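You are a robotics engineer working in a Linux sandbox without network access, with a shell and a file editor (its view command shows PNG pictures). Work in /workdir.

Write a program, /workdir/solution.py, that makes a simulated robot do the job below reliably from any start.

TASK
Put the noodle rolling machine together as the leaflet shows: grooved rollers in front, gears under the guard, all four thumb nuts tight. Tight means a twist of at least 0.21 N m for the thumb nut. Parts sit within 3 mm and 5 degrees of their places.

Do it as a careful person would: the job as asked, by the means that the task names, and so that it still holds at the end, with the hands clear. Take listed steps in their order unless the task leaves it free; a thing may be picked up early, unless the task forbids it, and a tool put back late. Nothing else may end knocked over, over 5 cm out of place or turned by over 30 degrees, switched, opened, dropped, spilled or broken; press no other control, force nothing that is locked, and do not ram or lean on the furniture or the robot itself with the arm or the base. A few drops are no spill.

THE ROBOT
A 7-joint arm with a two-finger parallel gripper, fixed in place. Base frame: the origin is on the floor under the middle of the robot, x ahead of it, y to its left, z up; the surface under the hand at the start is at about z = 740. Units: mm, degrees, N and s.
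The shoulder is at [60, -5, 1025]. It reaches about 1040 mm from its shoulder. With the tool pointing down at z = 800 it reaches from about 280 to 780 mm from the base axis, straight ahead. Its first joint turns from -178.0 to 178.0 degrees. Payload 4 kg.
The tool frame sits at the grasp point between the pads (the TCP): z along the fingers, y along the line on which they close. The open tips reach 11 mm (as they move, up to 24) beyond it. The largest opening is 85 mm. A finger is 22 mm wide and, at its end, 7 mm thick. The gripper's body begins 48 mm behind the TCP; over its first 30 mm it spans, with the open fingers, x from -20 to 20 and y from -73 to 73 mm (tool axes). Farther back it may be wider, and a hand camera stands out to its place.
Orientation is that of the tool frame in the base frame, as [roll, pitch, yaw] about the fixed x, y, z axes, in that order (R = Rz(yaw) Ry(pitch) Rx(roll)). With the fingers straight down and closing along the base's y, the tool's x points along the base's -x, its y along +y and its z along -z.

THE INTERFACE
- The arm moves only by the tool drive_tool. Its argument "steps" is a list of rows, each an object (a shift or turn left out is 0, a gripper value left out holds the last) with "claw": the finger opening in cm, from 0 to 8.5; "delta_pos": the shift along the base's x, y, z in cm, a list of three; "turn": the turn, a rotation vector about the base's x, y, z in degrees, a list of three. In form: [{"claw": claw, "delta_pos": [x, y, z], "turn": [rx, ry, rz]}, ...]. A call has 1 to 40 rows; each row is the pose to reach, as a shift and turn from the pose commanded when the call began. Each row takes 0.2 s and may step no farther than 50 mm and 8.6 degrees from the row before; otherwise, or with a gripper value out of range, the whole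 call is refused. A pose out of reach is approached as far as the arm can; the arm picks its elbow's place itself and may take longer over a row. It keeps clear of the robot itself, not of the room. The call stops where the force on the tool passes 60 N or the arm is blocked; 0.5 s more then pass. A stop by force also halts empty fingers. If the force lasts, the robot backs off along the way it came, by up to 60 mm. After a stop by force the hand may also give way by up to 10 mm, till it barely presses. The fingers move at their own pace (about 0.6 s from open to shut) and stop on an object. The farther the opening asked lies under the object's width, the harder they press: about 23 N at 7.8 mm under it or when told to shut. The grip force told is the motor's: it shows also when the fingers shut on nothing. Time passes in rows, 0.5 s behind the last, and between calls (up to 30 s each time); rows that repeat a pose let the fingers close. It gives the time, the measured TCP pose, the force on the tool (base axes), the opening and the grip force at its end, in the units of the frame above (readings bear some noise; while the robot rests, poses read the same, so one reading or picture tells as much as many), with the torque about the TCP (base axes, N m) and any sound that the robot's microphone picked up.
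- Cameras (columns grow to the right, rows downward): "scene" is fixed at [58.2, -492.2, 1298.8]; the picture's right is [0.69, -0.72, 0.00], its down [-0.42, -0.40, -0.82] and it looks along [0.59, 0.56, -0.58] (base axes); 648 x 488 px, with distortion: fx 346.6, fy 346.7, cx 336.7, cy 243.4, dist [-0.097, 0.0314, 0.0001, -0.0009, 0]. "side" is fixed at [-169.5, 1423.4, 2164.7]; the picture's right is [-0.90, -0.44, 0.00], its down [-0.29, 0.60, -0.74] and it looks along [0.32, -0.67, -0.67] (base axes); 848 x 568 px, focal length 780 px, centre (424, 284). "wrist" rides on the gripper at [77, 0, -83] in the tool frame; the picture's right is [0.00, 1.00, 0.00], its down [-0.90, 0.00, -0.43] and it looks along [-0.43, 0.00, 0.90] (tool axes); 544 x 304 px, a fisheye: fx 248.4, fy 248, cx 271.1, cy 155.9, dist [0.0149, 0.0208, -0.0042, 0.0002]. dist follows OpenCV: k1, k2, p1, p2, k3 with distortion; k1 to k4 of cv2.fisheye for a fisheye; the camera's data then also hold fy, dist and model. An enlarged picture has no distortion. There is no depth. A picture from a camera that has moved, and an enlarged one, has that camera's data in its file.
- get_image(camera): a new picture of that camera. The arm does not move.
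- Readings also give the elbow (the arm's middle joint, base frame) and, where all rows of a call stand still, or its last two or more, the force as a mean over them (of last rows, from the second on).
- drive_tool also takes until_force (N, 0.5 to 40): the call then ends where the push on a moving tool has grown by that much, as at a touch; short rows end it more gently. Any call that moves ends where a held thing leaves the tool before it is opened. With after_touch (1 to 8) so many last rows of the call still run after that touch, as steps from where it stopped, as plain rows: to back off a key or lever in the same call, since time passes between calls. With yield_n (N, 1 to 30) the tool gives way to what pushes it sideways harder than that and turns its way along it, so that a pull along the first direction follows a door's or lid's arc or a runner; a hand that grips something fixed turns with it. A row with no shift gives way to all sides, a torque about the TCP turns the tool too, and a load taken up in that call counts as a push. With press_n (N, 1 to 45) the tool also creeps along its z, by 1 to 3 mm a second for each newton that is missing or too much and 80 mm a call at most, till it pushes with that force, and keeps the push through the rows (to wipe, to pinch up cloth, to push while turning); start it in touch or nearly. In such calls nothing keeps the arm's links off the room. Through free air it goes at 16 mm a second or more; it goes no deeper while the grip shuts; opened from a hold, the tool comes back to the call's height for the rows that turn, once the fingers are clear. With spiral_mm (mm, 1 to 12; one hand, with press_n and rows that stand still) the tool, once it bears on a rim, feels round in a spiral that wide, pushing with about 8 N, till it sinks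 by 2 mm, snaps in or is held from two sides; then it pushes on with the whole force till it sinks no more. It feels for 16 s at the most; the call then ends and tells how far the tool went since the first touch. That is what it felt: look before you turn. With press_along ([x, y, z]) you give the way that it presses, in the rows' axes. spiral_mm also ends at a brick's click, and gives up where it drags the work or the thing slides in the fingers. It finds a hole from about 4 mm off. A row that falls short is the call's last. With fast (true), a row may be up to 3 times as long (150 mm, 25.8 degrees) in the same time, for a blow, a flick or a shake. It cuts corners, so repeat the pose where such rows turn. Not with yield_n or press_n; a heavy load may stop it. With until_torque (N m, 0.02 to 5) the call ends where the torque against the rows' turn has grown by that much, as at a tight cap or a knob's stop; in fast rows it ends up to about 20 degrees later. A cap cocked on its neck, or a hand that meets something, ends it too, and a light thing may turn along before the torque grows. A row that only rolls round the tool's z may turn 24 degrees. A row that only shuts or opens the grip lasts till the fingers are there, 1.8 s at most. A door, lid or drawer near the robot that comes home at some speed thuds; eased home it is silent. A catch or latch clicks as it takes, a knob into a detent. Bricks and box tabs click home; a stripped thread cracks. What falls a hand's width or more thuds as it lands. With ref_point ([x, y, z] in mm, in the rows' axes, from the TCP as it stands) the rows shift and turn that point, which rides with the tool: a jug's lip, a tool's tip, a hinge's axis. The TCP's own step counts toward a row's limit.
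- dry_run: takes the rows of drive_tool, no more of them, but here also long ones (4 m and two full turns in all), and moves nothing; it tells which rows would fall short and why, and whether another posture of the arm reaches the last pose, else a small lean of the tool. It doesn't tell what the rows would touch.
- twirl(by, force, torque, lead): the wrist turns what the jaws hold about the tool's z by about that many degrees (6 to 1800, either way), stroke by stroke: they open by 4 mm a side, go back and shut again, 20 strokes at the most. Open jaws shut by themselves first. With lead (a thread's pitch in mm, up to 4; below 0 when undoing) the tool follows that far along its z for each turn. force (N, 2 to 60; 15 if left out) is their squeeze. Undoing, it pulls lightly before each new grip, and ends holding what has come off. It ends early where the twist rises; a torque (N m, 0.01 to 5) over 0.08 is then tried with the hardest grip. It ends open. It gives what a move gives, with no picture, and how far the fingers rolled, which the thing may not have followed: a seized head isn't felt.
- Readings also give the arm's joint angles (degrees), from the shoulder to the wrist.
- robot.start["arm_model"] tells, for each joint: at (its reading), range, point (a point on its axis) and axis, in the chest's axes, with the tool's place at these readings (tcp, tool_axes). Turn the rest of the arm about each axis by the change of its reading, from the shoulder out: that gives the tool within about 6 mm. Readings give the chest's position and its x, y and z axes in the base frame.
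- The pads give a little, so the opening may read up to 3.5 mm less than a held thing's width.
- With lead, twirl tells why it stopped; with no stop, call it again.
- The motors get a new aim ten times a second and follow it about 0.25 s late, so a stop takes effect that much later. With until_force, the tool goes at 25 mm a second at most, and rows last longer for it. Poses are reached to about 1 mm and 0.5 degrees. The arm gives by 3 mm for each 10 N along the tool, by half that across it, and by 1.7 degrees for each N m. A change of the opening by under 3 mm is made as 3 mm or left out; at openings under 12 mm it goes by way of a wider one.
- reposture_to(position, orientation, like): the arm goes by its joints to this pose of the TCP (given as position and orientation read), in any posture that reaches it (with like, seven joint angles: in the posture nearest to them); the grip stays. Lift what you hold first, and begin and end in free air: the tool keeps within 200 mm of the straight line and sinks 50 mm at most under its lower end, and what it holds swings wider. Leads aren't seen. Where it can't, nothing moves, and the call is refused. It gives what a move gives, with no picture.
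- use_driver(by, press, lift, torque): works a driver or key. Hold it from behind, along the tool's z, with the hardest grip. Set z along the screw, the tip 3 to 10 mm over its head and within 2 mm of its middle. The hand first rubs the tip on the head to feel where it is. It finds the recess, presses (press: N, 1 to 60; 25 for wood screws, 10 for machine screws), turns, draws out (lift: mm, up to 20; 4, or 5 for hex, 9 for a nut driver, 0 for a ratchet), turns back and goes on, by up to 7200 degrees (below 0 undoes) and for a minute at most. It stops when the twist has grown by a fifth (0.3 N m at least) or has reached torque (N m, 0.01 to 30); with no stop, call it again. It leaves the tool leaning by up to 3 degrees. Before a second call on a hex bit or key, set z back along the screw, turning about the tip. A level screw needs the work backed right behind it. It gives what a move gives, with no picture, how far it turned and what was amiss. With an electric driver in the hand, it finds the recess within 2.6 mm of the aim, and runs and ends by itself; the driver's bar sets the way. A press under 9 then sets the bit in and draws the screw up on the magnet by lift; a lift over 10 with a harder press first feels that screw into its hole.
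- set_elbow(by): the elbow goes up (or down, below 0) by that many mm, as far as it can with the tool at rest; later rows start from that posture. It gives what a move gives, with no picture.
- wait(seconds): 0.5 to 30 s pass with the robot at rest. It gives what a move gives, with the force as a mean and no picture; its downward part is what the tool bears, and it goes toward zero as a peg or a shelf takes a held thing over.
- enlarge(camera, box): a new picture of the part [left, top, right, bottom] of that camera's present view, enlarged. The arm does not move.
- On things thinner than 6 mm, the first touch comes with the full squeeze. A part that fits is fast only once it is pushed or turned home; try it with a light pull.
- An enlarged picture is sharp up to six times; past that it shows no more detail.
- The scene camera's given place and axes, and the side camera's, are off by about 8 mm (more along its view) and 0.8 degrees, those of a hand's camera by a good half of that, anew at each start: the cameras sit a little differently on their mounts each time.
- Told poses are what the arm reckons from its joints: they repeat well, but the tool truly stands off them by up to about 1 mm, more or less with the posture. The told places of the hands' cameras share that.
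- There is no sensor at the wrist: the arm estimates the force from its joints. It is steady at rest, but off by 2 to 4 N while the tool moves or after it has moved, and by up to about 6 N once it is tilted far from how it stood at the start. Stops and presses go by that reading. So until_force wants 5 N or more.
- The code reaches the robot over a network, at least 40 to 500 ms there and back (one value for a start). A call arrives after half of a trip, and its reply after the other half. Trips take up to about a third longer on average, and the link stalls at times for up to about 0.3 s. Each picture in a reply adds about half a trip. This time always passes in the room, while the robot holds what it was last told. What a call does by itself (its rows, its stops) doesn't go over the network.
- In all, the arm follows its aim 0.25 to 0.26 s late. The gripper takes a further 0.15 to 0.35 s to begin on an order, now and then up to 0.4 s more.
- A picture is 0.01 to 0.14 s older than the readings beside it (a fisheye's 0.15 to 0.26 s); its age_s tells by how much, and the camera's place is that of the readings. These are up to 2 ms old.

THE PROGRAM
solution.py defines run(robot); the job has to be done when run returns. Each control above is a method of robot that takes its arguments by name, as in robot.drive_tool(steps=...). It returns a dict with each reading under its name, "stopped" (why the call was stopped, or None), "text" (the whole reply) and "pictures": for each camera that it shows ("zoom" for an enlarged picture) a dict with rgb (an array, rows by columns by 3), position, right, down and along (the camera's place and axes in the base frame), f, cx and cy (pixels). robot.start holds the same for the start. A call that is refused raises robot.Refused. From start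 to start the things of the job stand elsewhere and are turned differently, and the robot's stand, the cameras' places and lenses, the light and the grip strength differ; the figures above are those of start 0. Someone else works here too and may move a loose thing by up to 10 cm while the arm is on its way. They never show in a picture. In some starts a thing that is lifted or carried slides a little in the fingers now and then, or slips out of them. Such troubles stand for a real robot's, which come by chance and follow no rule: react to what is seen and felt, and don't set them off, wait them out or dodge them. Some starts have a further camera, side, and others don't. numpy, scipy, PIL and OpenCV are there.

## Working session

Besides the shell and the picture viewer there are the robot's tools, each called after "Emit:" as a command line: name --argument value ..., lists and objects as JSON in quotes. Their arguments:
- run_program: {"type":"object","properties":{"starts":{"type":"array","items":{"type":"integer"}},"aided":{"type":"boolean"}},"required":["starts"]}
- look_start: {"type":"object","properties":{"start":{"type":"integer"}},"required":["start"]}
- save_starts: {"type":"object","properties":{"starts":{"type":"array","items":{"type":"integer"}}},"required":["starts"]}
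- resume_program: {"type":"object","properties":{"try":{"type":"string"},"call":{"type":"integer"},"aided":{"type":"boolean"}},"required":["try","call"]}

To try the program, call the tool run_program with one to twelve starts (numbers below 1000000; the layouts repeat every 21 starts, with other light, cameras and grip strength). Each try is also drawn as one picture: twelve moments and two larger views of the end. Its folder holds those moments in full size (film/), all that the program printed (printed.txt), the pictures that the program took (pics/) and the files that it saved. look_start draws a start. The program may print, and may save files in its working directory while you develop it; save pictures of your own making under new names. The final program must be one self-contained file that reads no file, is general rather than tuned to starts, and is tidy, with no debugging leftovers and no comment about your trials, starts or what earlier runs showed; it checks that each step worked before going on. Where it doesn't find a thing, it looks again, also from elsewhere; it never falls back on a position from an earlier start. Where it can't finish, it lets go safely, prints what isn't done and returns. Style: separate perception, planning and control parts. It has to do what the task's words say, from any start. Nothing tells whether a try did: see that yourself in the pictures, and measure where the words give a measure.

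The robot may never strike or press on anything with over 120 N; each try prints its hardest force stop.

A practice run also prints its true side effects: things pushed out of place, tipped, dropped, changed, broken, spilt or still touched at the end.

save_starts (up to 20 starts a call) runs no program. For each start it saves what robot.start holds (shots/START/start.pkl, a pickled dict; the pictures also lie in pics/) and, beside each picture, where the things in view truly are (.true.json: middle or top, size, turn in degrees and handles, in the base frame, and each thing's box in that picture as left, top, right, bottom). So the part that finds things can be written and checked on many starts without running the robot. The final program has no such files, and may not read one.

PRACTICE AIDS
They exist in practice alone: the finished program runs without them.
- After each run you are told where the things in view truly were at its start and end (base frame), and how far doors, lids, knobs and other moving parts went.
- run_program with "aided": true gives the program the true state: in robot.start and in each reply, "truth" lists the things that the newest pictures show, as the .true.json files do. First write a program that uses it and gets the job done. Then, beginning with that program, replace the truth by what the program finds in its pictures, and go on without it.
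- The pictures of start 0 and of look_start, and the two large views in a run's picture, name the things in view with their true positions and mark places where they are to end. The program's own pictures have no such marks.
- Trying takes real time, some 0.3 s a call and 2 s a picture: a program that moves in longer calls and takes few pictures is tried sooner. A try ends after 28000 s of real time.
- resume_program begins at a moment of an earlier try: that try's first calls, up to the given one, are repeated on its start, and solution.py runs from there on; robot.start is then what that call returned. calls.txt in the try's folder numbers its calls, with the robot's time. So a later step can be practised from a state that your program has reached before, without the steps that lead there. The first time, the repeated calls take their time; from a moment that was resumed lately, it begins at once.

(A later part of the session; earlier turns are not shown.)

```bash
cd /workdir && cat src/e_reach.py src/f_grasps.py
```

```text
# ======================================================================================
# Planning: reach, paths and viewpoints
# ======================================================================================

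SHOULDER = np.array([60.0, 0.0, 1025.0])
UPPER_ARM, FOREARM, WRIST_TO_TCP = 420.8, 314.4, 309.5
OUTWARD = frame((0, 0, 0), X, -Y, -Z)


def corner_angle(a, b, opposite):
    return math.acos(max(-1.0, min(1.0, (a * a + b * b - opposite ** 2) / (2 * a * b))))


class Posture:
    """How the arm, elbow up, reaches a tool pose."""

    def __init__(self, tool):
        self.wrist = place_of(tool) - WRIST_TO_TCP * tool[:3, 2]
        offset = self.wrist - SHOULDER
        self.stretch, self.radius = math.hypot(*offset), math.hypot(*offset[:2])
        azimuth, slope = math.atan2(offset[1], offset[0]), math.atan2(self.radius, offset[2])
        upper = slope - corner_angle(UPPER_ARM, self.stretch, FOREARM)
        fore = slope + corner_angle(FOREARM, self.stretch, UPPER_ARM)
        out = np.array([math.cos(azimuth), math.sin(azimuth), 0.0])
        self.elbow = SHOULDER + UPPER_ARM * (math.sin(upper) * out + math.cos(upper) * Z)
        local = np.array([math.cos(fore) * out - math.sin(fore) * Z, (-out[1], out[0], 0.0),
                          math.sin(fore) * out + math.cos(fore) * Z]) @ tool[:3, :3]
        self.joints = np.degrees([azimuth, upper, 0.0, fore - upper, -math.atan2(local[1, 2], local[0, 2]),
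                                  math.acos(min(local[2, 2], 1.0)), math.atan2(local[2, 1], local[2, 0])])

    def strain(self):
        """0 for an easy pose, 1 at the limit of a joint or of the reach."""
        swing, bend, roll = np.abs(self.joints[4:])
        limits = [(self.stretch, 660, 722), (self.radius, 230, 150), (self.stretch, 330, 265), (bend, 100, 114),
                  (bend, 35, 15), (swing, 70, 125), (roll, 120, 165), (self.joints[1], 14, 4)]
        return max(0.0, *((value - easy) / (limit - easy) for value, easy, limit in limits))

    def links(self):
        """Points on the middle lines of the upper arm and the forearm."""
        return np.vstack([np.linspace(self.elbow, end, 6) for end in (self.wrist, (self.elbow + SHOULDER) / 2)])


def stance_of(tool, roll=None):
    """A pose as its offset from the shoulder, two leans, and a twist that is unwound as the last joint is."""
    offset = place_of(tool) - SHOULDER
    local = turn(Z, -bearing(offset)) @ tool
    lean = unit(np.cross(local[:3, 2], Z)) * angle_between(-Z, local[:3, 2])
    roll = Posture(tool).joints[6] if roll is None else roll
    spin = roll + wrap(bearing((turn(lean, -1.0) @ local)[:3, 0]) - roll)
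    return np.r_[offset, lean[:2], spin]


def pose_of(stance):
    return (shift(*SHOULDER + stance[:3]) @ turn(Z, bearing(stance)) @ turn([*stance[3:5], 0], 1.0)
            @ turn(Z, stance[5]) @ OUTWARD)


def home_pose(tool):
    """A pose high in free air, in the direction of a given one."""
    return pose_of(np.r_[400 * heading(np.clip(bearing(stance_of(tool)), -45, 45)) + 95 * Z, 0, 0, 0])


def stances_through(corners):
    """Stances on the straight ways between some, about a finger's width apart."""
    legs = [corners[:1]]
    for a, b in zip(corners, corners[1:]):
        turning = np.linalg.norm((b - a)[3:5]) + abs(b[5] + bearing(b) - a[5] - bearing(a))
        legs.append(np.linspace(a, b, int(np.ceil(max(np.linalg.norm((b - a)[:3]), 3 * turning) / 22)) + 1)[1:])
    return np.vstack(legs)


def routes(first, last):
    """Ways from one stance to another: low and then up, or up, across and down."""
    def placed(stance, height, radius=np.inf):
        scale = min(1.0, radius / np.hypot(*stance[:2]))
        return np.r_[scale * stance[:2], max(height, stance[2]), stance[3:]]

    span = np.linalg.norm((last - first)[:2])
    for lift, short in itertools.product((0, 30, 70), (130, 200)):
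        if span > short and last[2] > first[2] + lift:
            below = np.r_[last[:2] + (first - last)[:2] * short / span, first[2] + lift, last[3:]]
            yield [first, placed(first, below[2]), below, placed(below, last[2]), last]
    for lift, radius in itertools.product((-300, -40, 0, 40, 90, 150, 230, 320), (1000, 650, 520, 400)):
        height = max(first[2], last[2]) + lift
        a, b = placed(first, height, radius), placed(last, height, radius)
        middle = (a + b) / 2
        middle[:2] = unit(middle[:2]) * (np.hypot(*a[:2]) + np.hypot(*b[:2])) / 2
        for step, via in itertools.product((30, 1000), ([], [middle])):
            up, down = (placed(end, min(height, end[2] + step)) for end in (first, last))
            yield [first, up, a, *via, b, down, last]


def open_room(poses, cloud, obstacles, enough):
    """The least room, roughly, that a cloud of points in the tool frame and the arm keep over the poses."""
    points = np.vstack([apply(pose, cloud) for pose in poses])
    links = np.vstack([Posture(pose).links() for pose in poses])
    for shape, there in obstacles:
        enough = shape.nearest(apply(inverse(there), points), enough)
        if shape is not ROBOT_STAND[0]:
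            enough = shape.nearest(apply(inverse(there), links), enough + 55) - 55
    return enough


def hand_cloud(opening):
    return np.vstack([hand_shape(round(opening)).sketch, WRIST.sketch])


def way_out(tool, direction, cloud, obstacles, least=0.0):
    """The pose after a straight retreat into free air, or as far as the reach allows."""
    best = tool
    for distance in np.arange(10, 200, 10):
        pose = moved(tool, distance * direction)
        if Posture(pose).stretch > max(724, Posture(tool).stretch):
            break
        best = pose
        if distance >= least and open_room([pose], cloud, obstacles, 24.0) >= 24.0:
            break
    return best


def plan_path(start, roll, goal, cloud, obstacles, risk):
    """The cheapest route that keeps clear of the obstacles; the risk adds to the cost of its points."""
    wanted = min(open_room([pose], cloud, obstacles, 30.0) for pose in (start, goal)) - 2
    longest, steepest = max(722, Posture(start).stretch + 1), min(4, Posture(start).joints[1] - 1)
    ways = [stances_through(corners) for corners in routes(stance_of(start, roll), stance_of(goal))]
    costs = [len(way) + np.abs(np.diff(way[:, :3], axis=0)).sum() / 1000 + risk(SHOULDER + way[:, :3]).sum() for way in ways]
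    best = (-np.inf, None)
    for k in np.unique(np.round(costs, 3), return_index=True)[1]:
        poses = [start] + [pose_of(stance) for stance in ways[k][1:-1]] + [goal]
        if all(250 < posture.stretch < longest and posture.joints[1] > steepest for posture in map(Posture, poses)):
            room = open_room(poses, cloud, obstacles, 30.0)
            if room >= wanted:
                return poses
            best = max(best, (room, poses), key=lambda item: item[0])
    return best[1] if best[0] > min(wanted - 3, 8) else None


def viewpoint(mount, point, distance, side, slant, aim):
    """The tool pose whose camera looks at a point from a side (a bearing), slanted from the vertical.

    The line of sight makes the angle aim with the fingers.
    """
    tool = turn(Z, side) @ turn(Y, slant - aim) @ OUTWARD
    eye = point + distance * (turn(Z, side) @ turn(Y, slant))[:3, 2]
    return moved(tool, eye - apply(tool, place_of(mount)))


def best_viewpoint(mount, point, options, cloud, obstacles):
    """The cheapest reachable and clear one of (cost, distance, side, slant, aim)."""
    tools = [(cost, viewpoint(mount, point, *option)) for cost, *option in options]
    rated = [(cost + Posture(tool).strain(), tool) for cost, tool in tools if Posture(tool).strain() < 0.95]
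    for _, tool in sorted(rated, key=lambda item: item[0]):
        if open_room([tool], cloud, obstacles, 25.0) >= 25.0:
            return tool
    return None


# ======================================================================================
# Planning: grasps, seats and moves
# ======================================================================================

@dataclass(eq=False)
class Grasp:
    """The tool's pose in a part's frame, and the part's width between the pads."""
    tool: np.ndarray
    width: float
    cost: float


def both_ways(*angles):
    return (0,) + tuple(sign * angle for angle in angles for sign in SIGNS)


ALL_ROUND = tuple(range(-165, 181, 15))


def pinches(point, closing, width, depths, tilts=(0,), approach=-Z, asides=(0,), cost=0.0, frames=(np.eye(4),)):
    """Grasps about a point, tilted about the closing line.

    The finger tips reach beyond the point by one of the depths and stand off it by one of the asides; the first is best.
    """
    grasps = []
    for (rank, depth), aside, tilt, sign in itertools.product(enumerate(depths), asides, tilts, SIGNS):
        y, z = sign * closing, turn(closing, tilt)[:3, :3] @ approach
        tool = frame(point + (depth - tip_reach(width)) * z + aside * np.cross(y, z), np.cross(y, z), y, z)
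        grasps += [Grasp(base @ tool, width, cost + 0.25 * rank + abs(aside) / 30) for base in frames]
    return grasps


def wheel_grasps():
    rolls = [turn(X, roll) for roll in ALL_ROUND]
    rim = pinches((0, 0, 36), X, 16, (6, 10), both_ways(20), frames=rolls)
    hub = pinches((14, 0, 0), Y, 24, (5, 2.5), both_ways(15), -X, cost=2.0, frames=rolls[:12:2])
    handle = pinches((-22, 0, 26), Y, 13.8, (8, 3), both_ways(30, 60), X, cost=2.0,
                     frames=[shift(z=26) @ roll @ shift(z=-26) for roll in rolls[:12:2]])
    return rim + hub + handle


def feed_table_grasps():
    ends = [np.eye(4), turn(Z, 180)]
    return (pinches((0, 0, 48), Y, 53, (1.5, 10), ALL_ROUND, cost=0.0)
            + pinches((0, 0, 15), X, 60, (8, 3), ALL_ROUND, cost=2.0)
            + pinches((59, 0, 58), X, 2, (6, 3, 0), both_ways(15, 30, 45), cost=3.0, frames=ends))


ROLLS = [turn(X, roll) for roll in both_ways(12, 24)]
ROLLER_GRASPS = pinches((4, 0, 0), Y, 32, (8,), both_ways(12, 24), asides=(0, -25, 25), frames=ROLLS)
GRASPS = {
    FRAME: pinches((0, 0, 82), X, 18, (23, 16, 6), both_ways(10, 20, 35))
    + pinches((0, 0, 80), Y, 46.4, (-4, -8), ALL_ROUND, cost=3.0),
    BAR: pinches((0, 0, 6), X, 17.8, (3.8, 1), both_ways(15) + (165, 180, 195), asides=(0, -12, 12))
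    + pinches((0, 0, 6), Z, 12, (0,), (0, 180), X, cost=1.0),
    BLOCK: pinches((0, 0, 11), X, 24.8, (4, 0), ALL_ROUND, asides=(0, -4, 4))
    + pinches((0, 0, 11), Y, 22, (4, 1), ALL_ROUND, asides=(0, -4, 4), cost=1.0),
    NUT: pinches((0, 0, 9.5), X, 29, (6.5, 3), ALL_ROUND, asides=(0, -5, 5), frames=[turn(Z, yaw) for yaw in range(0, 180, 15)]),
    GUARD: pinches((-5.1, 0, 90), X, 18.8, (8, 18), both_ways(10, 20, 35, 50))
    + pinches((-7, 54, 60), Y, 4, (5, 1), ALL_ROUND, cost=3.0) + pinches((-7, -54, 60), Y, 4, (5, 1), ALL_ROUND, cost=3.0),
    FEED_TABLE: feed_table_grasps(), WHEEL: wheel_grasps(), GROOVED: ROLLER_GRASPS, SMOOTH: ROLLER_GRASPS, DRIVE: ROLLER_GRASPS}


def twins(shape):
    """The turns about its middle that leave a block or a bar looking the same."""
    return [shift(*shape.middle) @ spin @ shift(*-shape.middle) for spin in (np.eye(4), turn(Z, 180), turn(X, 180), turn(Y, 180))]


@functools.lru_cache(maxsize=None)
def set_down_poses(kind, rank):
    """The poses, each with a cost, from which a part that is let go comes to lie in the rests of a rank."""
    shape, rests = kind.shape, kind.rests[rank]
    if kind is WHEEL:
        return [(abs(rest[2, 2] + 1) * (rank == 0), rest) for rest in rests]
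    if kind in (BLOCK, BAR):
        rests = [rest @ twin for rest in rests for twin in twins(shape)]
    if kind is NUT and rank == 1:
        rests = [rest @ turn(Z, yaw) for rest in rests for yaw in ALL_ROUND]
    tilts = {BAR: [(Y, 48), (Y, -48)], BLOCK: [(axis, 20) for axis in (X, -X, Y, -Y)],
             NUT: [(heading(yaw), 25) for yaw in ALL_ROUND] * (rank == 0)}.get(kind, [])
    return ([(0.0, resting(shape, rest)) for rest in rests]
            + [(1.0, resting(shape, turn(*tilt) @ rest)) for rest in rests for tilt in tilts])


@dataclass(eq=False)
class Seat:
    """A part's place in the machine's frame, and how the part gets there.

    The part may sit there with any of the turns. The hand lets go of it at let_go from that place, after
    a travel along the way from where it enters. The guide is the seat of the part that it goes on.
    """
    name: str
    kind: Kind
    pose: np.ndarray
    travel: float
    turns: list
    way: np.ndarray = dataclasses.field(default_factory=lambda: -Z)
    let_go: np.ndarray = dataclasses.field(default_factory=lambda: np.eye(4))
    guide: "Seat" = None
    part: Thing = None

    def nominal(self, machine, pose):
        """The allowed pose that is nearest to a given one, in the machine's frame."""
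        return min((self.pose @ spin for spin in self.turns), key=lambda place: gap(machine @ place, pose)[1])


def seats_of_leaflet():
    """The places of the parts, in the leaflet's order."""
    def at(x, y, z):
        return shift(x, y, z) @ turn(Z, -90)

    ends, sides, rows = [np.eye(4), turn(Z, 180)], {"left": STUD_Y, "right": -STUD_Y}, {"front": -1, "rear": 1}
    seats = [Seat(f"{side} frame", FRAME, at(0, y, 0), STUD_TOP, ends) for side, y in sides.items()]
    for name, kind, x, z in (("lower front", GROOVED, -SLOT_X, LOWER_AXLE), ("lower rear", SMOOTH, SLOT_X, LOWER_AXLE),
                             ("upper front", GROOVED, -SLOT_X, UPPER_AXLE), ("drive", DRIVE, SLOT_X, UPPER_AXLE)):
        seats.append(Seat(f"{name} roller", kind, at(x, 0, z), FRAME_TOP + 6 - z, ROLLS))
    corners = [(f"{row} {side}", sign, y) for (side, y), (row, sign) in itertools.product(sides.items(), rows.items())]
    drive = seats[-1]
    seats += [Seat(f"{name} block", BLOCK, at(sign * SLOT_X, y, UPPER_AXLE + 6), 17, twins(BLOCK.shape),
                   let_go=shift(z=6), guide=seats[y < 0]) for name, sign, y in corners]
    seats += [Seat(f"{side} bar", BAR, at(0, y, FRAME_TOP), STUD_TOP - FRAME_TOP, twins(BAR.shape))
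              for side, y in sides.items()]
    seats += [Seat(f"{name} nut", NUT, at(sign * STUD_X, y, BAR_TOP), STUD_TOP - BAR_TOP - 8,
                   [turn(Z, yaw) for yaw in range(0, 360, 30)], let_go=shift(z=8)) for name, sign, y in corners]
    lip = shift(14, 0, 0)
    return seats + [
        Seat("feed table", FEED_TABLE, at(POST_X, 0, 0), 1, ends, let_go=shift(z=POST_TOP - 1)),
        Seat("gear guard", GUARD, at(0, -111.5, 0), 84, ends[:1], let_go=lip @ turn(Y, 6) @ inverse(lip)),
        Seat("hand wheel", WHEEL, at(SLOT_X, SHAFT_SHOULDER + 14, UPPER_AXLE), 24,
             [turn(X, roll) for roll in range(0, 360, 15)], -Y, shift(-6), drive)]


@dataclass
class Move:
    """Taking a part with a grasp, from fingers opened so wide, and leaving it at a pose: in a seat or on the bench."""
    part: Thing
    grasp: Grasp
    opening: float
    goal: np.ndarray
    seat: Seat = None
    attempts: int = 0


def fit_in_seat(seat, machine, views, others):
    """The pose of the part that the views show in a seat; None unless it is there and within its tolerance."""
    shape = seat.kind.shape
    places = [machine @ seat.pose @ spin for spin in (seat.turns if seat.kind is WHEEL else seat.turns[:1])]
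    nominal = max(places, key=lambda place: agreement(shape, place, views, others))
    spread = np.array(seat.kind.play) * [0.4, 0.4, 0, 0, 0, 0.3] + [0, 0, 0.1, 0.03, 0.03, 0]
    pose = fit(shape, nominal, views, level_frame(nominal), spread, others)
    merit, (distance, angle) = agreement(shape, pose, views, others), gap(nominal, pose)
    note('  inspect %.2f' % merit, untwist(inverse(nominal) @ pose))  # DEV
    dump('inspect', views, [(shape, pose)], others)  # DEV
    return pose if merit > 0.45 and distance < 3 and angle < 5 else None


def settled(kind, pose, bench):
    """The pose in which a part comes to rest when it is let go just so; its given pose if that isn't on the bench."""
    if kind not in (BLOCK, BAR, NUT):
        return pose
    up = max(np.vstack([np.eye(3), -np.eye(3)]), key=lambda axis: axis @ pose[2, :3])
    if kind is NUT and not up[2]:
        up = unit(pose[2, :3] * [1, 1, 0])
    up = pose[:3, :3] @ up
    tilt = turn(unit(np.cross(up, Z)), angle_between(up, Z)) @ moved(pose, -place_of(pose))
    return moved(resting(kind.shape, tilt), np.r_[apply(pose, kind.shape.middle)[:2], bench[2, 3]])


def lean_of(tool):
    return math.degrees(math.acos(max(-1.0, min(1.0, -tool[2, 2]))))


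def awkwardness(tool, lean_weight):
    """What a tool pose costs; infinite if it is out of reach."""
    strain = Posture(tool).strain() if lean_of(tool) < 78 else 1.0
    return np.inf if strain >= 1.0 else 2.0 * strain ** 2 + lean_weight * lean_of(tool)


def above_bench(tool, opening, height):
    """Whether the hand keeps off a bench of some height."""
    lowest = [(shape.sketch @ tool[2, :3]).min() + tool[2, 3] - height for shape in (hand_shape(round(opening)), WRIST)]
    return lowest[0] > 1.0 and lowest[1] > 9.0


def hand_room(poses, opening, obstacles):
    """The least room, up to 6 mm, that the fingers keep at these poses; the wrist and the arm need more."""
    room = open_room(poses, WRIST.wire, obstacles, 14.0) - 8.0
    for pose in poses:
        room = clearance(hand_shape(round(min(opening, 85))), pose, obstacles, room) if room > 0 else room
    return room


class Planner:
    """Chooses grasps for one part, given the things that count as obstacles."""

    def __init__(self, scene, part, ignored=()):
        self.scene, self.part, self.ignored = scene, part, ignored
        self.obstacles = scene.obstacles(part, *ignored)
        self.loose = [other.body for other in scene.loose() if other is not part and other not in ignored]

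    def taking(self, pose, grasp):
        """The cost of tightness and the finger opening for taking the part where it lies at a pose."""
        tool, best = pose @ grasp.tool, (np.inf, None)
        poses = [tool @ shift(z=-back) for back in (0, 15, 35, 60)]
        if Posture(poses[-1]).strain() < 1.05:
            for margin in (14, 9, 6, 3.5):
                opening = grasp.width + margin
                if hand_room([tool], opening, [(self.part.kind.shape, pose)]) > 0.8:
                    room = hand_room(poses, opening, self.obstacles)
                    cost = (14 - margin) / 10 + 3 * rise(room, 5, 1) if room > 1.0 else np.inf
                    best = min(best, (cost, opening), key=lambda item: item[0])
                    if room > 5:
                        break
        return best

    def seating(self, goal, grasp, seat):
        """The cost of tightness for leaving the part in its seat."""
        way = self.scene.machine[:3, :3] @ seat.way
        poses = [moved(goal, -back * way) for back in np.linspace(0, seat.travel + 15, 5)]
        tools = [pose @ grasp.tool for pose in poses]
        if Posture(tools[-1]).strain() > 1.0 or min(clearance(self.part.kind.shape, pose, self.loose, 3) for pose in poses) < 3:
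            return np.inf
        if hand_room(tools, grasp.width + 8, self.loose) < 3:
            return np.inf
        room = hand_room(tools, grasp.width + 2, self.obstacles) + 3 * (self.part.kind is FEED_TABLE)
        return rise(room, 4, 0) if room > 0 else np.inf

    def grasps(self, pose):
        """The grasps that the arm reaches on the part at a pose, with their costs, cheapest first."""
        tools = [(pose @ grasp.tool, grasp) for grasp in GRASPS[self.part.kind]]
        rated = [(grasp.cost + awkwardness(tool, 0.05), grasp) for tool, grasp in tools
                 if lean_of(tool) < 78 and above_bench(tool, grasp.width, self.scene.bench[2, 3])]
        return sorted((item for item in rated if item[0] < np.inf), key=lambda item: item[0])

    def to_seat(self, pose, seat):
        """The best move of the part from a pose straight into its seat, and its cost."""
        goals = [self.scene.machine @ seat.pose @ seat.let_go @ spin for spin in seat.turns]
        best = (np.inf, None)
        for cost, grasp in self.grasps(pose):
            if cost >= best[0]:
                break
            ends = [(awkwardness(goal @ grasp.tool, 0.06), goal) for goal in goals]
            ends = sorted((end for end in ends if cost + end[0] < best[0]), key=lambda end: end[0])[:3]
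            tightness, opening = self.taking(pose, grasp) if ends else (np.inf, None)
            for more, goal in ends:
                total = cost + tightness + more
                total += self.seating(goal, grasp, seat) if total < best[0] else np.inf
                if total < best[0]:
                    best = (total, Move(self.part, grasp, opening, goal, seat))
        return best

    def free_places(self):
        """Points on the bench with room for the part, within easy reach, the nearest to it first."""
        scene, shape = self.scene, self.part.kind.shape
        edge = shape.radius * np.array([0.7, -0.7]) + [25, -25]
        spots = grid(scene.bench, *(scene.limits + edge), 30)
        machine_room = (block_of_room((-110, 130), (-160, 190), (-20, 200)), scene.machine)
        room = np.min([other.distance(apply(inverse(there), spots[:, None] + np.outer([5, 20, 70], Z)).reshape(-1, 3))
                       .reshape(-1, 3).min(1) for other, there in self.obstacles + [machine_room]], axis=0)
        reach = np.linalg.norm((spots - SHOULDER)[:, :2], axis=1)
        cost = (np.abs(reach - 520) + 0.15 * np.linalg.norm(spots - self.part.middle, axis=1)
                + 4 * np.maximum(shape.radius + 45 - room, 0))
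        places = []
        for spot in spots[np.argsort(cost)][np.sort(cost) < 600]:
            if all(np.linalg.norm(spot - place) > 70 for place in places):
                places.append(spot)
        return places[:6]

    def turnings(self, rank):
        """The few cheapest ways to take the part and lay it in the rests of a rank: (cost, grasp, opening, rest)."""
        ways, found, checked = [], [], {}
        for cost, grasp in self.grasps(self.part.pose):
            for extra, rest in set_down_poses(self.part.kind, rank):
                tool = rest @ grasp.tool
                if lean_of(tool) < 78 and above_bench(tool, grasp.width + 6, 0.0):
                    ways.append((cost + extra + 0.03 * lean_of(tool), grasp, rest))
        for cost, grasp, rest in sorted(ways, key=lambda way: way[0]):
            if grasp not in checked:
                tightness, opening = checked[grasp] = self.taking(self.part.pose, grasp)
                found += [(cost + tightness, grasp, opening, rest)] * (opening is not None)
            if len(found) >= 8:
                break
        return found

    def to_bench(self, seat):
        """A move of the part to a free place, where it lies as well as can be; best so that it can go into its seat."""
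        kind, places = self.part.kind, self.free_places()
        for rank in range(kind.rank(self.part.pose) + 1):
            turnings, fallback = self.turnings(rank), None
            for place in places:
                moves = [(cost, Move(self.part, grasp, opening, moved(turn(Z, yaw) @ rest, place)))
                         for cost, grasp, opening, rest in turnings for yaw in range(0, 360, 30)]
                moves = [(cost + awkwardness(move.goal @ move.grasp.tool, 0.0), move) for cost, move in moves]
                dead_ends = []
                for cost, move in sorted(moves, key=lambda item: item[0])[:40]:
                    if (cost < np.inf and not any(np.allclose(move.goal, goal) for goal in dead_ends) and len(dead_ends) < 6
                            and clearance(kind.shape, move.goal, self.obstacles, 20) >= 20
                            and hand_room([move.goal @ move.grasp.tool], move.grasp.width + 10, self.obstacles) > 5):
                        if rank or self.to_seat(move.goal, seat)[0] < 6:
                            return move
                        fallback = fallback or move
                        dead_ends.append(move.goal)
            if fallback:
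                return fallback
        return None


def plan_move(scene, seat, seats):
    """The next move toward filling a seat: of a part into it, or of a part or what hinders it to a free place."""
    parts = scene.loose(seat.kind)
    cost, move = min((Planner(scene, part).to_seat(part.pose, seat) for part in parts), key=lambda item: item[0])
    if cost < 6:
        return move
    for part in parts:
        others = [other for other in scene.loose() if other is not part]
        others.sort(key=lambda other: min(np.linalg.norm(other.middle - point)
                                          for point in (part.middle, place_of(scene.machine @ seat.pose))))
        for hindrances in [[other] for other in others[:4]] + [others[:2], others[:3]]:
            if Planner(scene, part, hindrances).to_seat(part.pose, seat)[0] < min(cost - 1, 6):
                for other in hindrances:
                    its_seat = next(later for later in seats if later.kind is other.kind and later.part is None)
                    clearing = Planner(scene, other).to_bench(its_seat)
                    if clearing:
                        return clearing
    return next(filter(None, (Planner(scene, part).to_bench(seat) for part in parts)), move)
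```

```bash
cd /workdir && cat src/g_arm.py src/d_finding.py
```

```text
# ======================================================================================
# Control: the arm and its cameras
# ======================================================================================

class Setback(Exception):
    """A step didn't go as planned; the job looks again and tries anew."""


class Impasse(Exception):
    """The job can't go on."""


def straight(start, goal, step=10.0):
    """Poses on the straight way between two poses."""
    rotation = untwist(goal @ inverse(start))[3:]
    count = int(max(gap(start, goal)[0], 3 * np.linalg.norm(rotation)) / step) + 2
    return [between_poses(start, goal, part) for part in np.linspace(0, 1, count)]


def between_poses(a, b, part):
    pose = turn(untwist(b @ inverse(a))[3:], part) @ a
    pose[:3, 3] = a[:3, 3] + part * (b[:3, 3] - a[:3, 3])
    return pose


def paced(poses, speed):
    """One pose for each row along a path, starting and ending gently; the speed is in mm a row."""
    steps = [max(distance / speed, angle / min(8.0, speed / 2)) for distance, angle in map(gap, poses, poses[1:])]
    run = np.r_[0.0, np.cumsum(steps)]
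    ramp = max(1.0, speed / 12)
    for count in itertools.count(1):
        shares = np.minimum(1.0, np.minimum(np.arange(1, count + 1), np.arange(count, 0, -1)) / ramp)
        if shares.sum() >= run[-1]:
            break
    places = np.interp(np.cumsum(shares) * run[-1] / shares.sum(), run + 1e-9 * np.arange(len(run)), np.arange(len(run)))
    legs = np.minimum(places.astype(int), len(poses) - 2)
    return [between_poses(poses[leg], poses[leg + 1], place - leg) for leg, place in zip(legs, places)]


class Arm:
    """Moves the tool to poses in the base frame."""

    def __init__(self, robot):
        self.robot, self.reply = robot, robot.start

    @property
    def tool(self):
        pose = shift(*self.reply["position"])
        pose[:3, :3] = Rotation.from_euler("xyz", self.reply["orientation"], degrees=True).as_matrix()
        return pose

    @property
    def opening(self):
        return float(np.clip(self.reply["gripper_width"], 0, 85))

    @property
    def roll(self):
        return self.reply["joint angles"][6]

    @property
    def drift(self):
        """How far the joints are from the posture with the elbow up."""
        return np.abs(self.reply["joint angles"] - Posture(self.tool).joints).max()

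    @property
    def force(self):
        return np.array(self.reply["force"])

    @property
    def lost_hold(self):
        return "left the tool" in (self.reply["stopped"] or "")

    def drive(self, poses, opening=None, **options):
        """Runs one row for each pose; tells whether all were run."""
        before = self.tool
        for first in range(0, len(poses), 40):
            rows = [{"delta_pos": list((place_of(pose) - place_of(before)) / 10),
                     "turn": list(np.round(untwist(pose @ inverse(before))[3:], 4))} for pose in poses[first:first + 40]]
            if opening is not None:
                rows[0]["claw"] = float(np.clip(opening, 0, 85)) / 10
            self.reply = self.robot.drive_tool(steps=rows, **options)
            if self.reply["stopped"]:
                return False
            before = poses[first + len(rows) - 1]
        return True

    def follow(self, path, speed=44.0, **options):
        return self.drive(paced(path, speed) + [path[-1]] * 2, **options) and max(gap(self.tool, path[-1])) < 4

    def line(self, goal, speed=30.0, **options):
        return self.follow(straight(self.tool, goal), speed, **options)

    def slide(self, by, speed, **options):
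        """Shifts the tool without turning it."""
        count, tool = int(np.ceil(np.linalg.norm(by) / speed)), self.tool
        return self.drive([moved(tool, by * min(1.0, row / max(count, 1))) for row in range(1, count + 2)], **options)

    def aim(self, goal, point):
        """Goes to a pose nearby, and corrects until a point that rides with the tool is where that pose puts it."""
        if not self.line(goal, 12.0, until_force=8):
            return
        for _ in range(2):
            if gap(self.tool, goal)[1] > 0.27:
                self.line(goal, 12.0)
        for _ in range(4):
            error = apply(goal, point) - apply(self.tool, point)
            if np.linalg.norm(error) > 0.42:
                self.slide(error, 2.0)

    def feel_in(self, way):
        """Feels round for the hole while pressing lightly along a way."""
        self.drive([self.tool] * 3, press_n=8, spiral_mm=3, press_along=list(way))

    def spin(self, angle, opening, sink=0.0):
        """Sets the fingers, and then turns the upright tool clockwise as it sinks."""
        tool = self.tool
        shares = np.r_[0, spanning(0, 1, 23.5 / max(abs(angle), 1)), 1]
        return self.drive([moved(turn(-Z, share * angle) @ moved(tool, -place_of(tool)), place_of(tool) - share * sink * Z)
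                           for share in shares], opening)

    def set_opening(self, opening):
        self.drive([self.tool] * 3, opening)

    def raise_elbow(self):
        self.reply = self.robot.set_elbow(by=150)

    def reposture(self):
        self.reply = self.robot.reposture_to(position=self.reply["position"], orientation=self.reply["orientation"],
                                             like=Posture(self.tool).joints.tolist())


class HandCamera:
    """Takes enlarged pictures with the camera on the wrist."""

    def __init__(self, arm):
        self.arm, self.lens = arm, arm.reply["pictures"]["wrist"]
        self.mount, self.gain = inverse(arm.tool) @ camera_pose(self.lens), 1.0

    def pixel(self, direction):
        matrix = np.array([[self.lens["f"], 0, self.lens["cx"]], [0, self.lens["fy"], self.lens["cy"]], [0, 0, 1]])
        flat = np.array([[direction[:2] / max(direction[2], 1e-3)]])
        return cv2.fisheye.distortPoints(flat, matrix, np.array(self.lens["dist"], float))[0, 0]

    def picture(self, point, radius):
        """A view of what lies within a radius of a point."""
        tool = self.arm.tool
        direction = apply(inverse(tool @ self.mount), point)
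        half = max(self.lens["f"] * np.arctan2(radius, np.linalg.norm(direction)), 24)
        size = np.array(self.lens["rgb"].shape[1::-1])
        middle = np.clip(self.pixel(direction), 20, size - 20)
        box = np.r_[np.maximum(middle - half, 0), np.minimum(middle + half, size)]
        zoom = self.arm.robot.enlarge(camera="wrist", box=[int(edge) for edge in box])["pictures"]["zoom"]
        return View(zoom["rgb"], zoom["f"], (zoom["cx"], zoom["cy"]), tool @ self.mount,
                    [(hand_shape(round(self.arm.opening)), tool)], self.gain)


def camera_pose(picture):
    pose = frame(picture["position"], picture["right"], picture["down"], picture["along"])
    pose[:3, :3] = Rotation.from_matrix(pose[:3, :3]).as_matrix()
    return pose


def fixed_view(picture):
    """The view of one of the cameras in the room."""
    matrix = np.array([[picture["f"], 0, picture["cx"]], [0, picture["f"], picture["cy"]], [0, 0, 1]])
    rgb = cv2.undistort(picture["rgb"], matrix, np.array(picture.get("dist", np.zeros(5)), float))
    return View(rgb, picture["f"], (picture["cx"], picture["cy"]), camera_pose(picture))


def grid(pose, x, y, step):
    """Points of a level grid in a frame, at the height of that frame."""
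    flat = np.mgrid[x[0]:x[1]:step, y[0]:y[1]:step].reshape(2, -1).T
    return apply(pose, np.column_stack([flat, np.zeros(len(flat))]))


def find_base(view):
    """The machine's frame as a far view shows it, or None."""
    spots = grid(shift(z=BENCH_HEIGHT), (-300, 1000), (-900, 900), 7)
    pixels = view.project(spots + PLATE * Z)
    red = cv2.erode(view.paint("red"), np.ones((9, 9)))
    spots = spots[(nearest_pixel(red, pixels) > 0.5) & view.shows(spots)]
    if not len(spots):
        return None
    rests, small = [turn(Z, yaw) @ shift(z=PLATE) for yaw in range(-90, 90, 5)], coarse(BASE, view, spots.mean(0))
    found = sweep(BASE, "red", rests, small, spots, small.vacant(()))
    if found:
        pose = fit(BASE, found[0][1], [view], found[0][1], (6, 6, 6, 0.7, 0.7, 3))
        if agreement(BASE, pose, [view]) > 0.55:
            return pose
    return None


def bench_gain(views, machine):
    """The gain for each colour that gives the bench round the base its standard colour."""
    spots = grid(machine @ shift(z=-PLATE), (-200, 150), (-260, 260), 6)
    colours = [nearest_pixel(view.rgb, view.project(spots[view.shows(spots, [(BASE, machine)])])) for view in views]
    return BENCH_COLOUR / np.median(np.vstack(colours), axis=0)


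def calibrate(views, machine, spread):
    """The machine's frame and the correction of the hand camera's pose that make views of the base agree."""
    sightings = []
    for view in views:
        seen = fit(BASE, machine, [view], machine, (spread, spread, spread, 0.6, 0.6, 1.0))
        seen = fine_fit([(BASE, seen)], [view], seen, (3, 3, 3, 0.6, 0.6, 0.6)) @ seen
        if agreement(BASE, seen, [view]) > 0.5:
            tracing = Tracing(BASE, seen, view, (), 2.5)
            slopes, weights = tracing.slopes(seen), weigh(tracing, 2.5)[1]
            doubt = np.linalg.inv((slopes.T * weights) @ slopes) + np.diag([0.15, 0.15, 0.15, 0.05, 0.05, 0.05]) ** 2
            sightings.append((view.pose, seen, np.linalg.cholesky(np.linalg.inv(doubt)).T))

    def mismatch(change):
        pose, correction = machine @ twist(change[:6]), twist(change[6:])
        errors = [root @ untwist(inverse(seen) @ camera @ inverse(correction) @ inverse(camera) @ pose)
                  for camera, seen, root in sightings]
        return np.concatenate(errors + [change[6:] / [8, 8, 8, 1, 1, 1], pose[:2, 2] / 0.002,
                                        [(pose[2, 3] - BENCH_HEIGHT - PLATE) / 1.0]])

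    if len(sightings) < 4:
        return None
    solution = least_squares(mismatch, np.zeros(12), loss="soft_l1", f_scale=1.5)
    print('calib', len(sightings), len(views), np.round(solution.x, 2), 'rms', np.sqrt(np.mean(solution.fun ** 2)).round(2))  # DEV
    return machine @ twist(solution.x[:6]), twist(solution.x[6:])


def bench_limits(views, machine):
    """The ranges of x and y, in the machine's frame, that the bench top spans."""
    xs, ys = np.arange(-400, 600, 5), np.arange(-900, 900, 5)
    spots = grid(machine @ shift(z=-PLATE), (-400, 600), (-900, 900), 5)
    wood = sum(nearest_pixel(view.paint("wood"), view.project(spots)) * view.contains(view.project(spots)) for view in views)
    wood = cv2.morphologyEx((wood.reshape(len(xs), -1) > 0.7).astype(np.uint8), cv2.MORPH_OPEN, np.ones((3, 3)))
    _, labels, stats, _ = cv2.connectedComponentsWithStats(wood)
    top = labels == 1 + stats[1:, cv2.CC_STAT_AREA].argmax()
    return xs[top.sum(1) > 25][[0, -1]], ys[top.sum(0) > 20][[0, -1]]


def find_leaflet(views, machine):
    """The pose of the leaflet's board, which leans behind the base."""
    lean = turn(Y, 29)
    rim = np.vstack([np.linspace((0, -1, 0), (0, 1, 0), 24)] + [np.linspace((0, s, 0), (0, s, 1), 12) for s in SIGNS])
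    inner, outer = (apply(lean, rim * [0, 210 - inset, 100] + [0, 0, inset]) for inset in (5, -5))
    spots = grid(machine @ shift(z=-PLATE), (120, 280), (-120, 120), 3)
    best = (-np.inf, None)
    for yaw in range(-8, 9):
        rest, merit = frame((0, 0, 0), *(machine @ turn(Z, yaw))[:3, :3].T), 0
        for view, (points, colour) in itertools.product(views, ((inner, "pale"), (outer, "wood"))):
            pixels = view.project(spots[:, None] + apply(rest, points))
            merit = merit + ((nearest_pixel(view.paint(colour), pixels) - 0.5) * view.contains(pixels)).sum(1)
        best = max(best, (merit.max(), moved(rest, spots[merit.argmax()])), key=lambda item: item[0])
    return fit(LEAFLET, best[1] @ lean, views, best[1], (4, 4, 0.7, 0.1, 1, 1))


def level_frame(pose):
    """The upright frame at a pose's origin that is turned as the pose is."""
    return shift(*place_of(pose)) @ turn(Z, bearing(pose[:3, 0]))


def sightings(kind, pose, views, others):
    """The three views at most that show most of a thing."""
    shares = [view.shows(skin_in_sight(kind.shape, pose, view.eye, 40)[0], others).mean() for view in views]
    return [views[k] for k in np.argsort(shares)[::-1][:3] if shares[k] > max(0.3, 0.6 * max(shares))]


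def likeness(kind, pose, views, others):
    """The agreement of a thing with the views, with extra weight on what tells it from its like."""
    merit = agreement(kind.shape, pose, views, others)
    if kind.telltale is not None:
        support = np.concatenate([edge_support(kind.telltale, pose, view, others) for view in views])
        merit *= 0.6 + 0.4 * (support.mean() if len(support) > 10 else 0.5)
    return merit


def refit(kind, pose, views, others, play=1.0):
    """The refined pose of a resting thing, and its likeness."""
    pose = fit(kind.shape, pose, views, level_frame(pose), play * np.array(kind.play), others)
    return pose, likeness(kind, pose, views, others)


def fit_in_hand(kind, pose, view, tool):
    """The refined pose of a held part, and its agreement; a part that has slid is searched for more widely."""
    best = fit(kind.shape, pose, [view], tool, (1.5, 0.5, 1.0, 0.5, 0.5 if kind is NUT else 1.5, 0.5))
    merit = agreement(kind.shape, best, [view]) + 0.08
    down = unit(tool[:3, :3] @ (-Z @ tool[:3, :3] * [1, 0, 1]))
    for tilt, sunk in itertools.product(both_ways(10), (0, 8, 16, 24)):
        if merit < 0.85:
            guess = moved(tool @ turn(Y, tilt) @ inverse(tool) @ pose, sunk * down)
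            wide = fit(kind.shape, guess, [view], tool, (4, 0.5, 4, 0.7, 5, 0.7))
            best, merit = max((best, merit), (wide, agreement(kind.shape, wide, [view])), key=lambda item: item[1])
    return best, merit


def search(kind, rests, views, area, others, count):
    """Up to so many things of a kind, found in an area (a level frame and its ranges of x and y)."""
    shape, guesses = kind.shape, []
    for view in views:
        view = coarse(shape, view, place_of(area[0]))
        grain, vacant = view.grain(place_of(area[0])), view.vacant(others)
        spots = grid(*area, 2 * grain)
        mask = cv2.morphologyEx((view.paint(kind.colour) > 0.5) * vacant, cv2.MORPH_OPEN, np.ones((3, 3)))
        reach = 2 * int((75 if kind is RACK else 0.15 * shape.radius + 4) / grain) + 1
        pixels = view.project(spots + Z * apply(rests[0], shape.middle)[2] * 1.5)
        spots = spots[(nearest_pixel(cv2.dilate(mask, np.ones((reach, reach))), pixels) > 0) & view.contains(pixels)]
        yaws = spaced(0, kind.period, np.degrees(4.5 * grain / shape.radius))
        turned = [turn(Z, yaw) @ rest for rest in rests for yaw in (yaws[:1] if kind is NUT and abs(rest[2, 2]) > 0.99 else yaws)]
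        if len(spots):
            guesses += sweep(shape, kind.colour, turned, view, spots, vacant)
    tried, found = [], []
    for merit, pose in sorted(guesses, key=lambda item: -item[0]):
        if merit < 0.75 or len(tried) >= 2 * count + 5:
            break
        if all(shape.distance(apply(inverse(old) @ pose, shape.sketch)).max() > 0.1 * shape.radius + 2 for old in tried):
            tried.append(pose)
            seen_in = sightings(kind, pose, views, others)
            if seen_in:
                found.append(refit(kind, pose, seen_in, others))
    things = []
    for pose, merit in sorted(found, key=lambda item: -item[1]):
        crowded = kind not in (RACK, STAND) and clearance(shape, pose, list(others) + [thing.body for thing in things], 0.0) < -4
        apart = all(np.linalg.norm(thing.middle - apply(pose, shape.middle)) > 15 for thing in things)
        DEBUG.append((kind.name, merit, len(things) < count, crowded or not apart, pose))  # DEV
        if merit > 0.45 and apart and not crowded and len(things) < count:
            things.append(Thing(kind, pose))
    return things
DEBUG = []  # DEV


class Scene:
    """What is known of the bench: the machine, the fixtures and the parts."""

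    def __init__(self, machine):
        self.machine, self.parts, self.holders = machine, [], []
        self.last_seen, self.unreviewed = {}, []
        self.limits = np.array([[-300, 340], [-650, 650]])
        self.leaflet, self.unseen = None, [((140, 400), (-350, 300), (0, 290)), ((-300, 400), (-700, 700), (0, 100))]

    @property
    def bench(self):
        return level_frame(self.machine) @ shift(z=-PLATE)

    def bodies(self, *without):
        """Everything that stands on the bench, as (shape, pose) pairs."""
        things = [thing.body for thing in self.parts + self.holders if thing not in without]
        return [(BASE, self.machine)] + [(LEAFLET, self.leaflet)] * (self.leaflet is not None) + things

    def obstacles(self, *without):
        """Everything that the hand must keep clear of, but for the bench top."""
        room = [(WALL, self.bench @ shift(self.limits[0, 1])), ROBOT_STAND]
        return self.bodies(*without) + room + [(block_of_room(*box), self.machine) for box in self.unseen]

    def surroundings(self, *without):
        return self.obstacles(*without) + [(BENCH, self.bench)]

    def drop_risk(self, points):
        """How bad it is to lose a part at these points: high up, over the machine, or near the bench's edge."""
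        local = apply(inverse(self.bench), points)
        inside = np.minimum(local[:, :2] - self.limits[:, 0], self.limits[:, 1] - local[:, :2]).min(1)
        beside = np.max(np.abs(local[:, :2]) - [75, 95], axis=1)
        return 20 * rise(inside, 90, 0) + 3 * rise(beside, 30, 0) + local[:, 2] / 60

    def assembly(self, *without):
        return [(BASE, self.machine)] + [part.body for part in self.parts if part.fitted and part not in without]

    def loose(self, kind=None):
        return [part for part in self.parts if not part.fitted and kind in (None, part.kind)]

    def missing(self, kind):
        return kind.count - sum(thing.kind is kind for thing in self.parts + self.holders)

    def chart(self, views):
        """Finds the bench's edges and the leaflet in views from above."""
        self.limits, self.leaflet = np.array(bench_limits(views, self.machine)), find_leaflet(views, self.machine)
        self.unseen = []

    def area_round(self, point, reach):
        """The part of the bench round a point: a level frame and its ranges of x and y."""
        middle = np.clip(apply(inverse(self.bench), point)[:2], self.limits[:, 0] + 60, self.limits[:, 1] - 60)
        return self.bench @ shift(*middle), *np.clip(self.limits - middle[:, None], -reach, reach)

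    def forget(self, part, last_seen):
        self.parts.remove(part)
        self.last_seen[part.kind] = last_seen
        self.unreviewed.append(last_seen)

    def update(self, views, area, fallen):
        """Forgets the loose parts that the views don't show in their places, and searches an area for what is missing."""
        for part in self.loose():
            others, points = self.bodies(part), apply(part.pose, part.kind.shape.sketch)
            seen_in = [view for view in views if view.shows(points, others).mean() > 0.7][:3]
            if seen_in and likeness(part.kind, part.pose, seen_in, others) < 0.4:
                part.pose, merit = refit(part.kind, part.pose, seen_in, others)
                if merit < 0.45:
                    note('  gone', part.kind.name, part.middle, merit)  # DEV
                    self.forget(part, part.middle)
        for kind in PARTS[:7] + [RACK, STAND] * (not self.parts) + PARTS[7:]:
            if self.missing(kind):
                rests = sum(kind.rests, []) if fallen or kind is WHEEL else kind.rests[0]
                found = search(kind, rests, views, area, self.bodies(), self.missing(kind))
                (self.parts if kind in PARTS else self.holders).extend(found)
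                note('  found', [(t.kind.name, t.middle, kind.rank(t.pose)) for t in found]) if fallen else None  # DEV
        if not any(map(self.missing, PARTS)):
            self.unreviewed = []

    def local_correction(self, view, near, hidden_by):
        """The small motion that takes the assembly to where a close view shows it."""
        pivot = shift(*near) @ turn(Z, bearing(self.machine[:3, 0]))
        coarse_view = view.shrunk(int(np.clip(0.25 / view.grain(near) + 0.5, 1, 3)))
        return fine_fit(self.assembly(), [coarse_view], pivot, (0.6, 0.6, 0.3, 0.03, 0.03, 0.12), hidden_by,
                        reaches=(8, 6, 4, 3, 2.5))


def knurl_angle(view, pose):
    """How far a thumb nut is turned, within the angle between two ridges of its knurl."""
    angles = np.radians(bearing(view.eye - place_of(pose)) + np.arange(-51.5, 51.5, 0.5))
    radii = np.linspace(13, 15, 12)[:, None]
    rim = np.stack(np.broadcast_arrays(radii * np.cos(angles), radii * np.sin(angles), NUT_TOP - 0.5), -1)
    shade = cv2.remap(view.tone.mean(2), view.project(rim + place_of(pose)).astype(np.float32), None, cv2.INTER_LINEAR).min(0)
    shade = shade - np.polyval(np.polyfit(angles, shade, 2), angles)
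    return np.degrees(np.angle(shade @ np.exp(1j * KNURL_RIDGES * angles))) / KNURL_RIDGES
```

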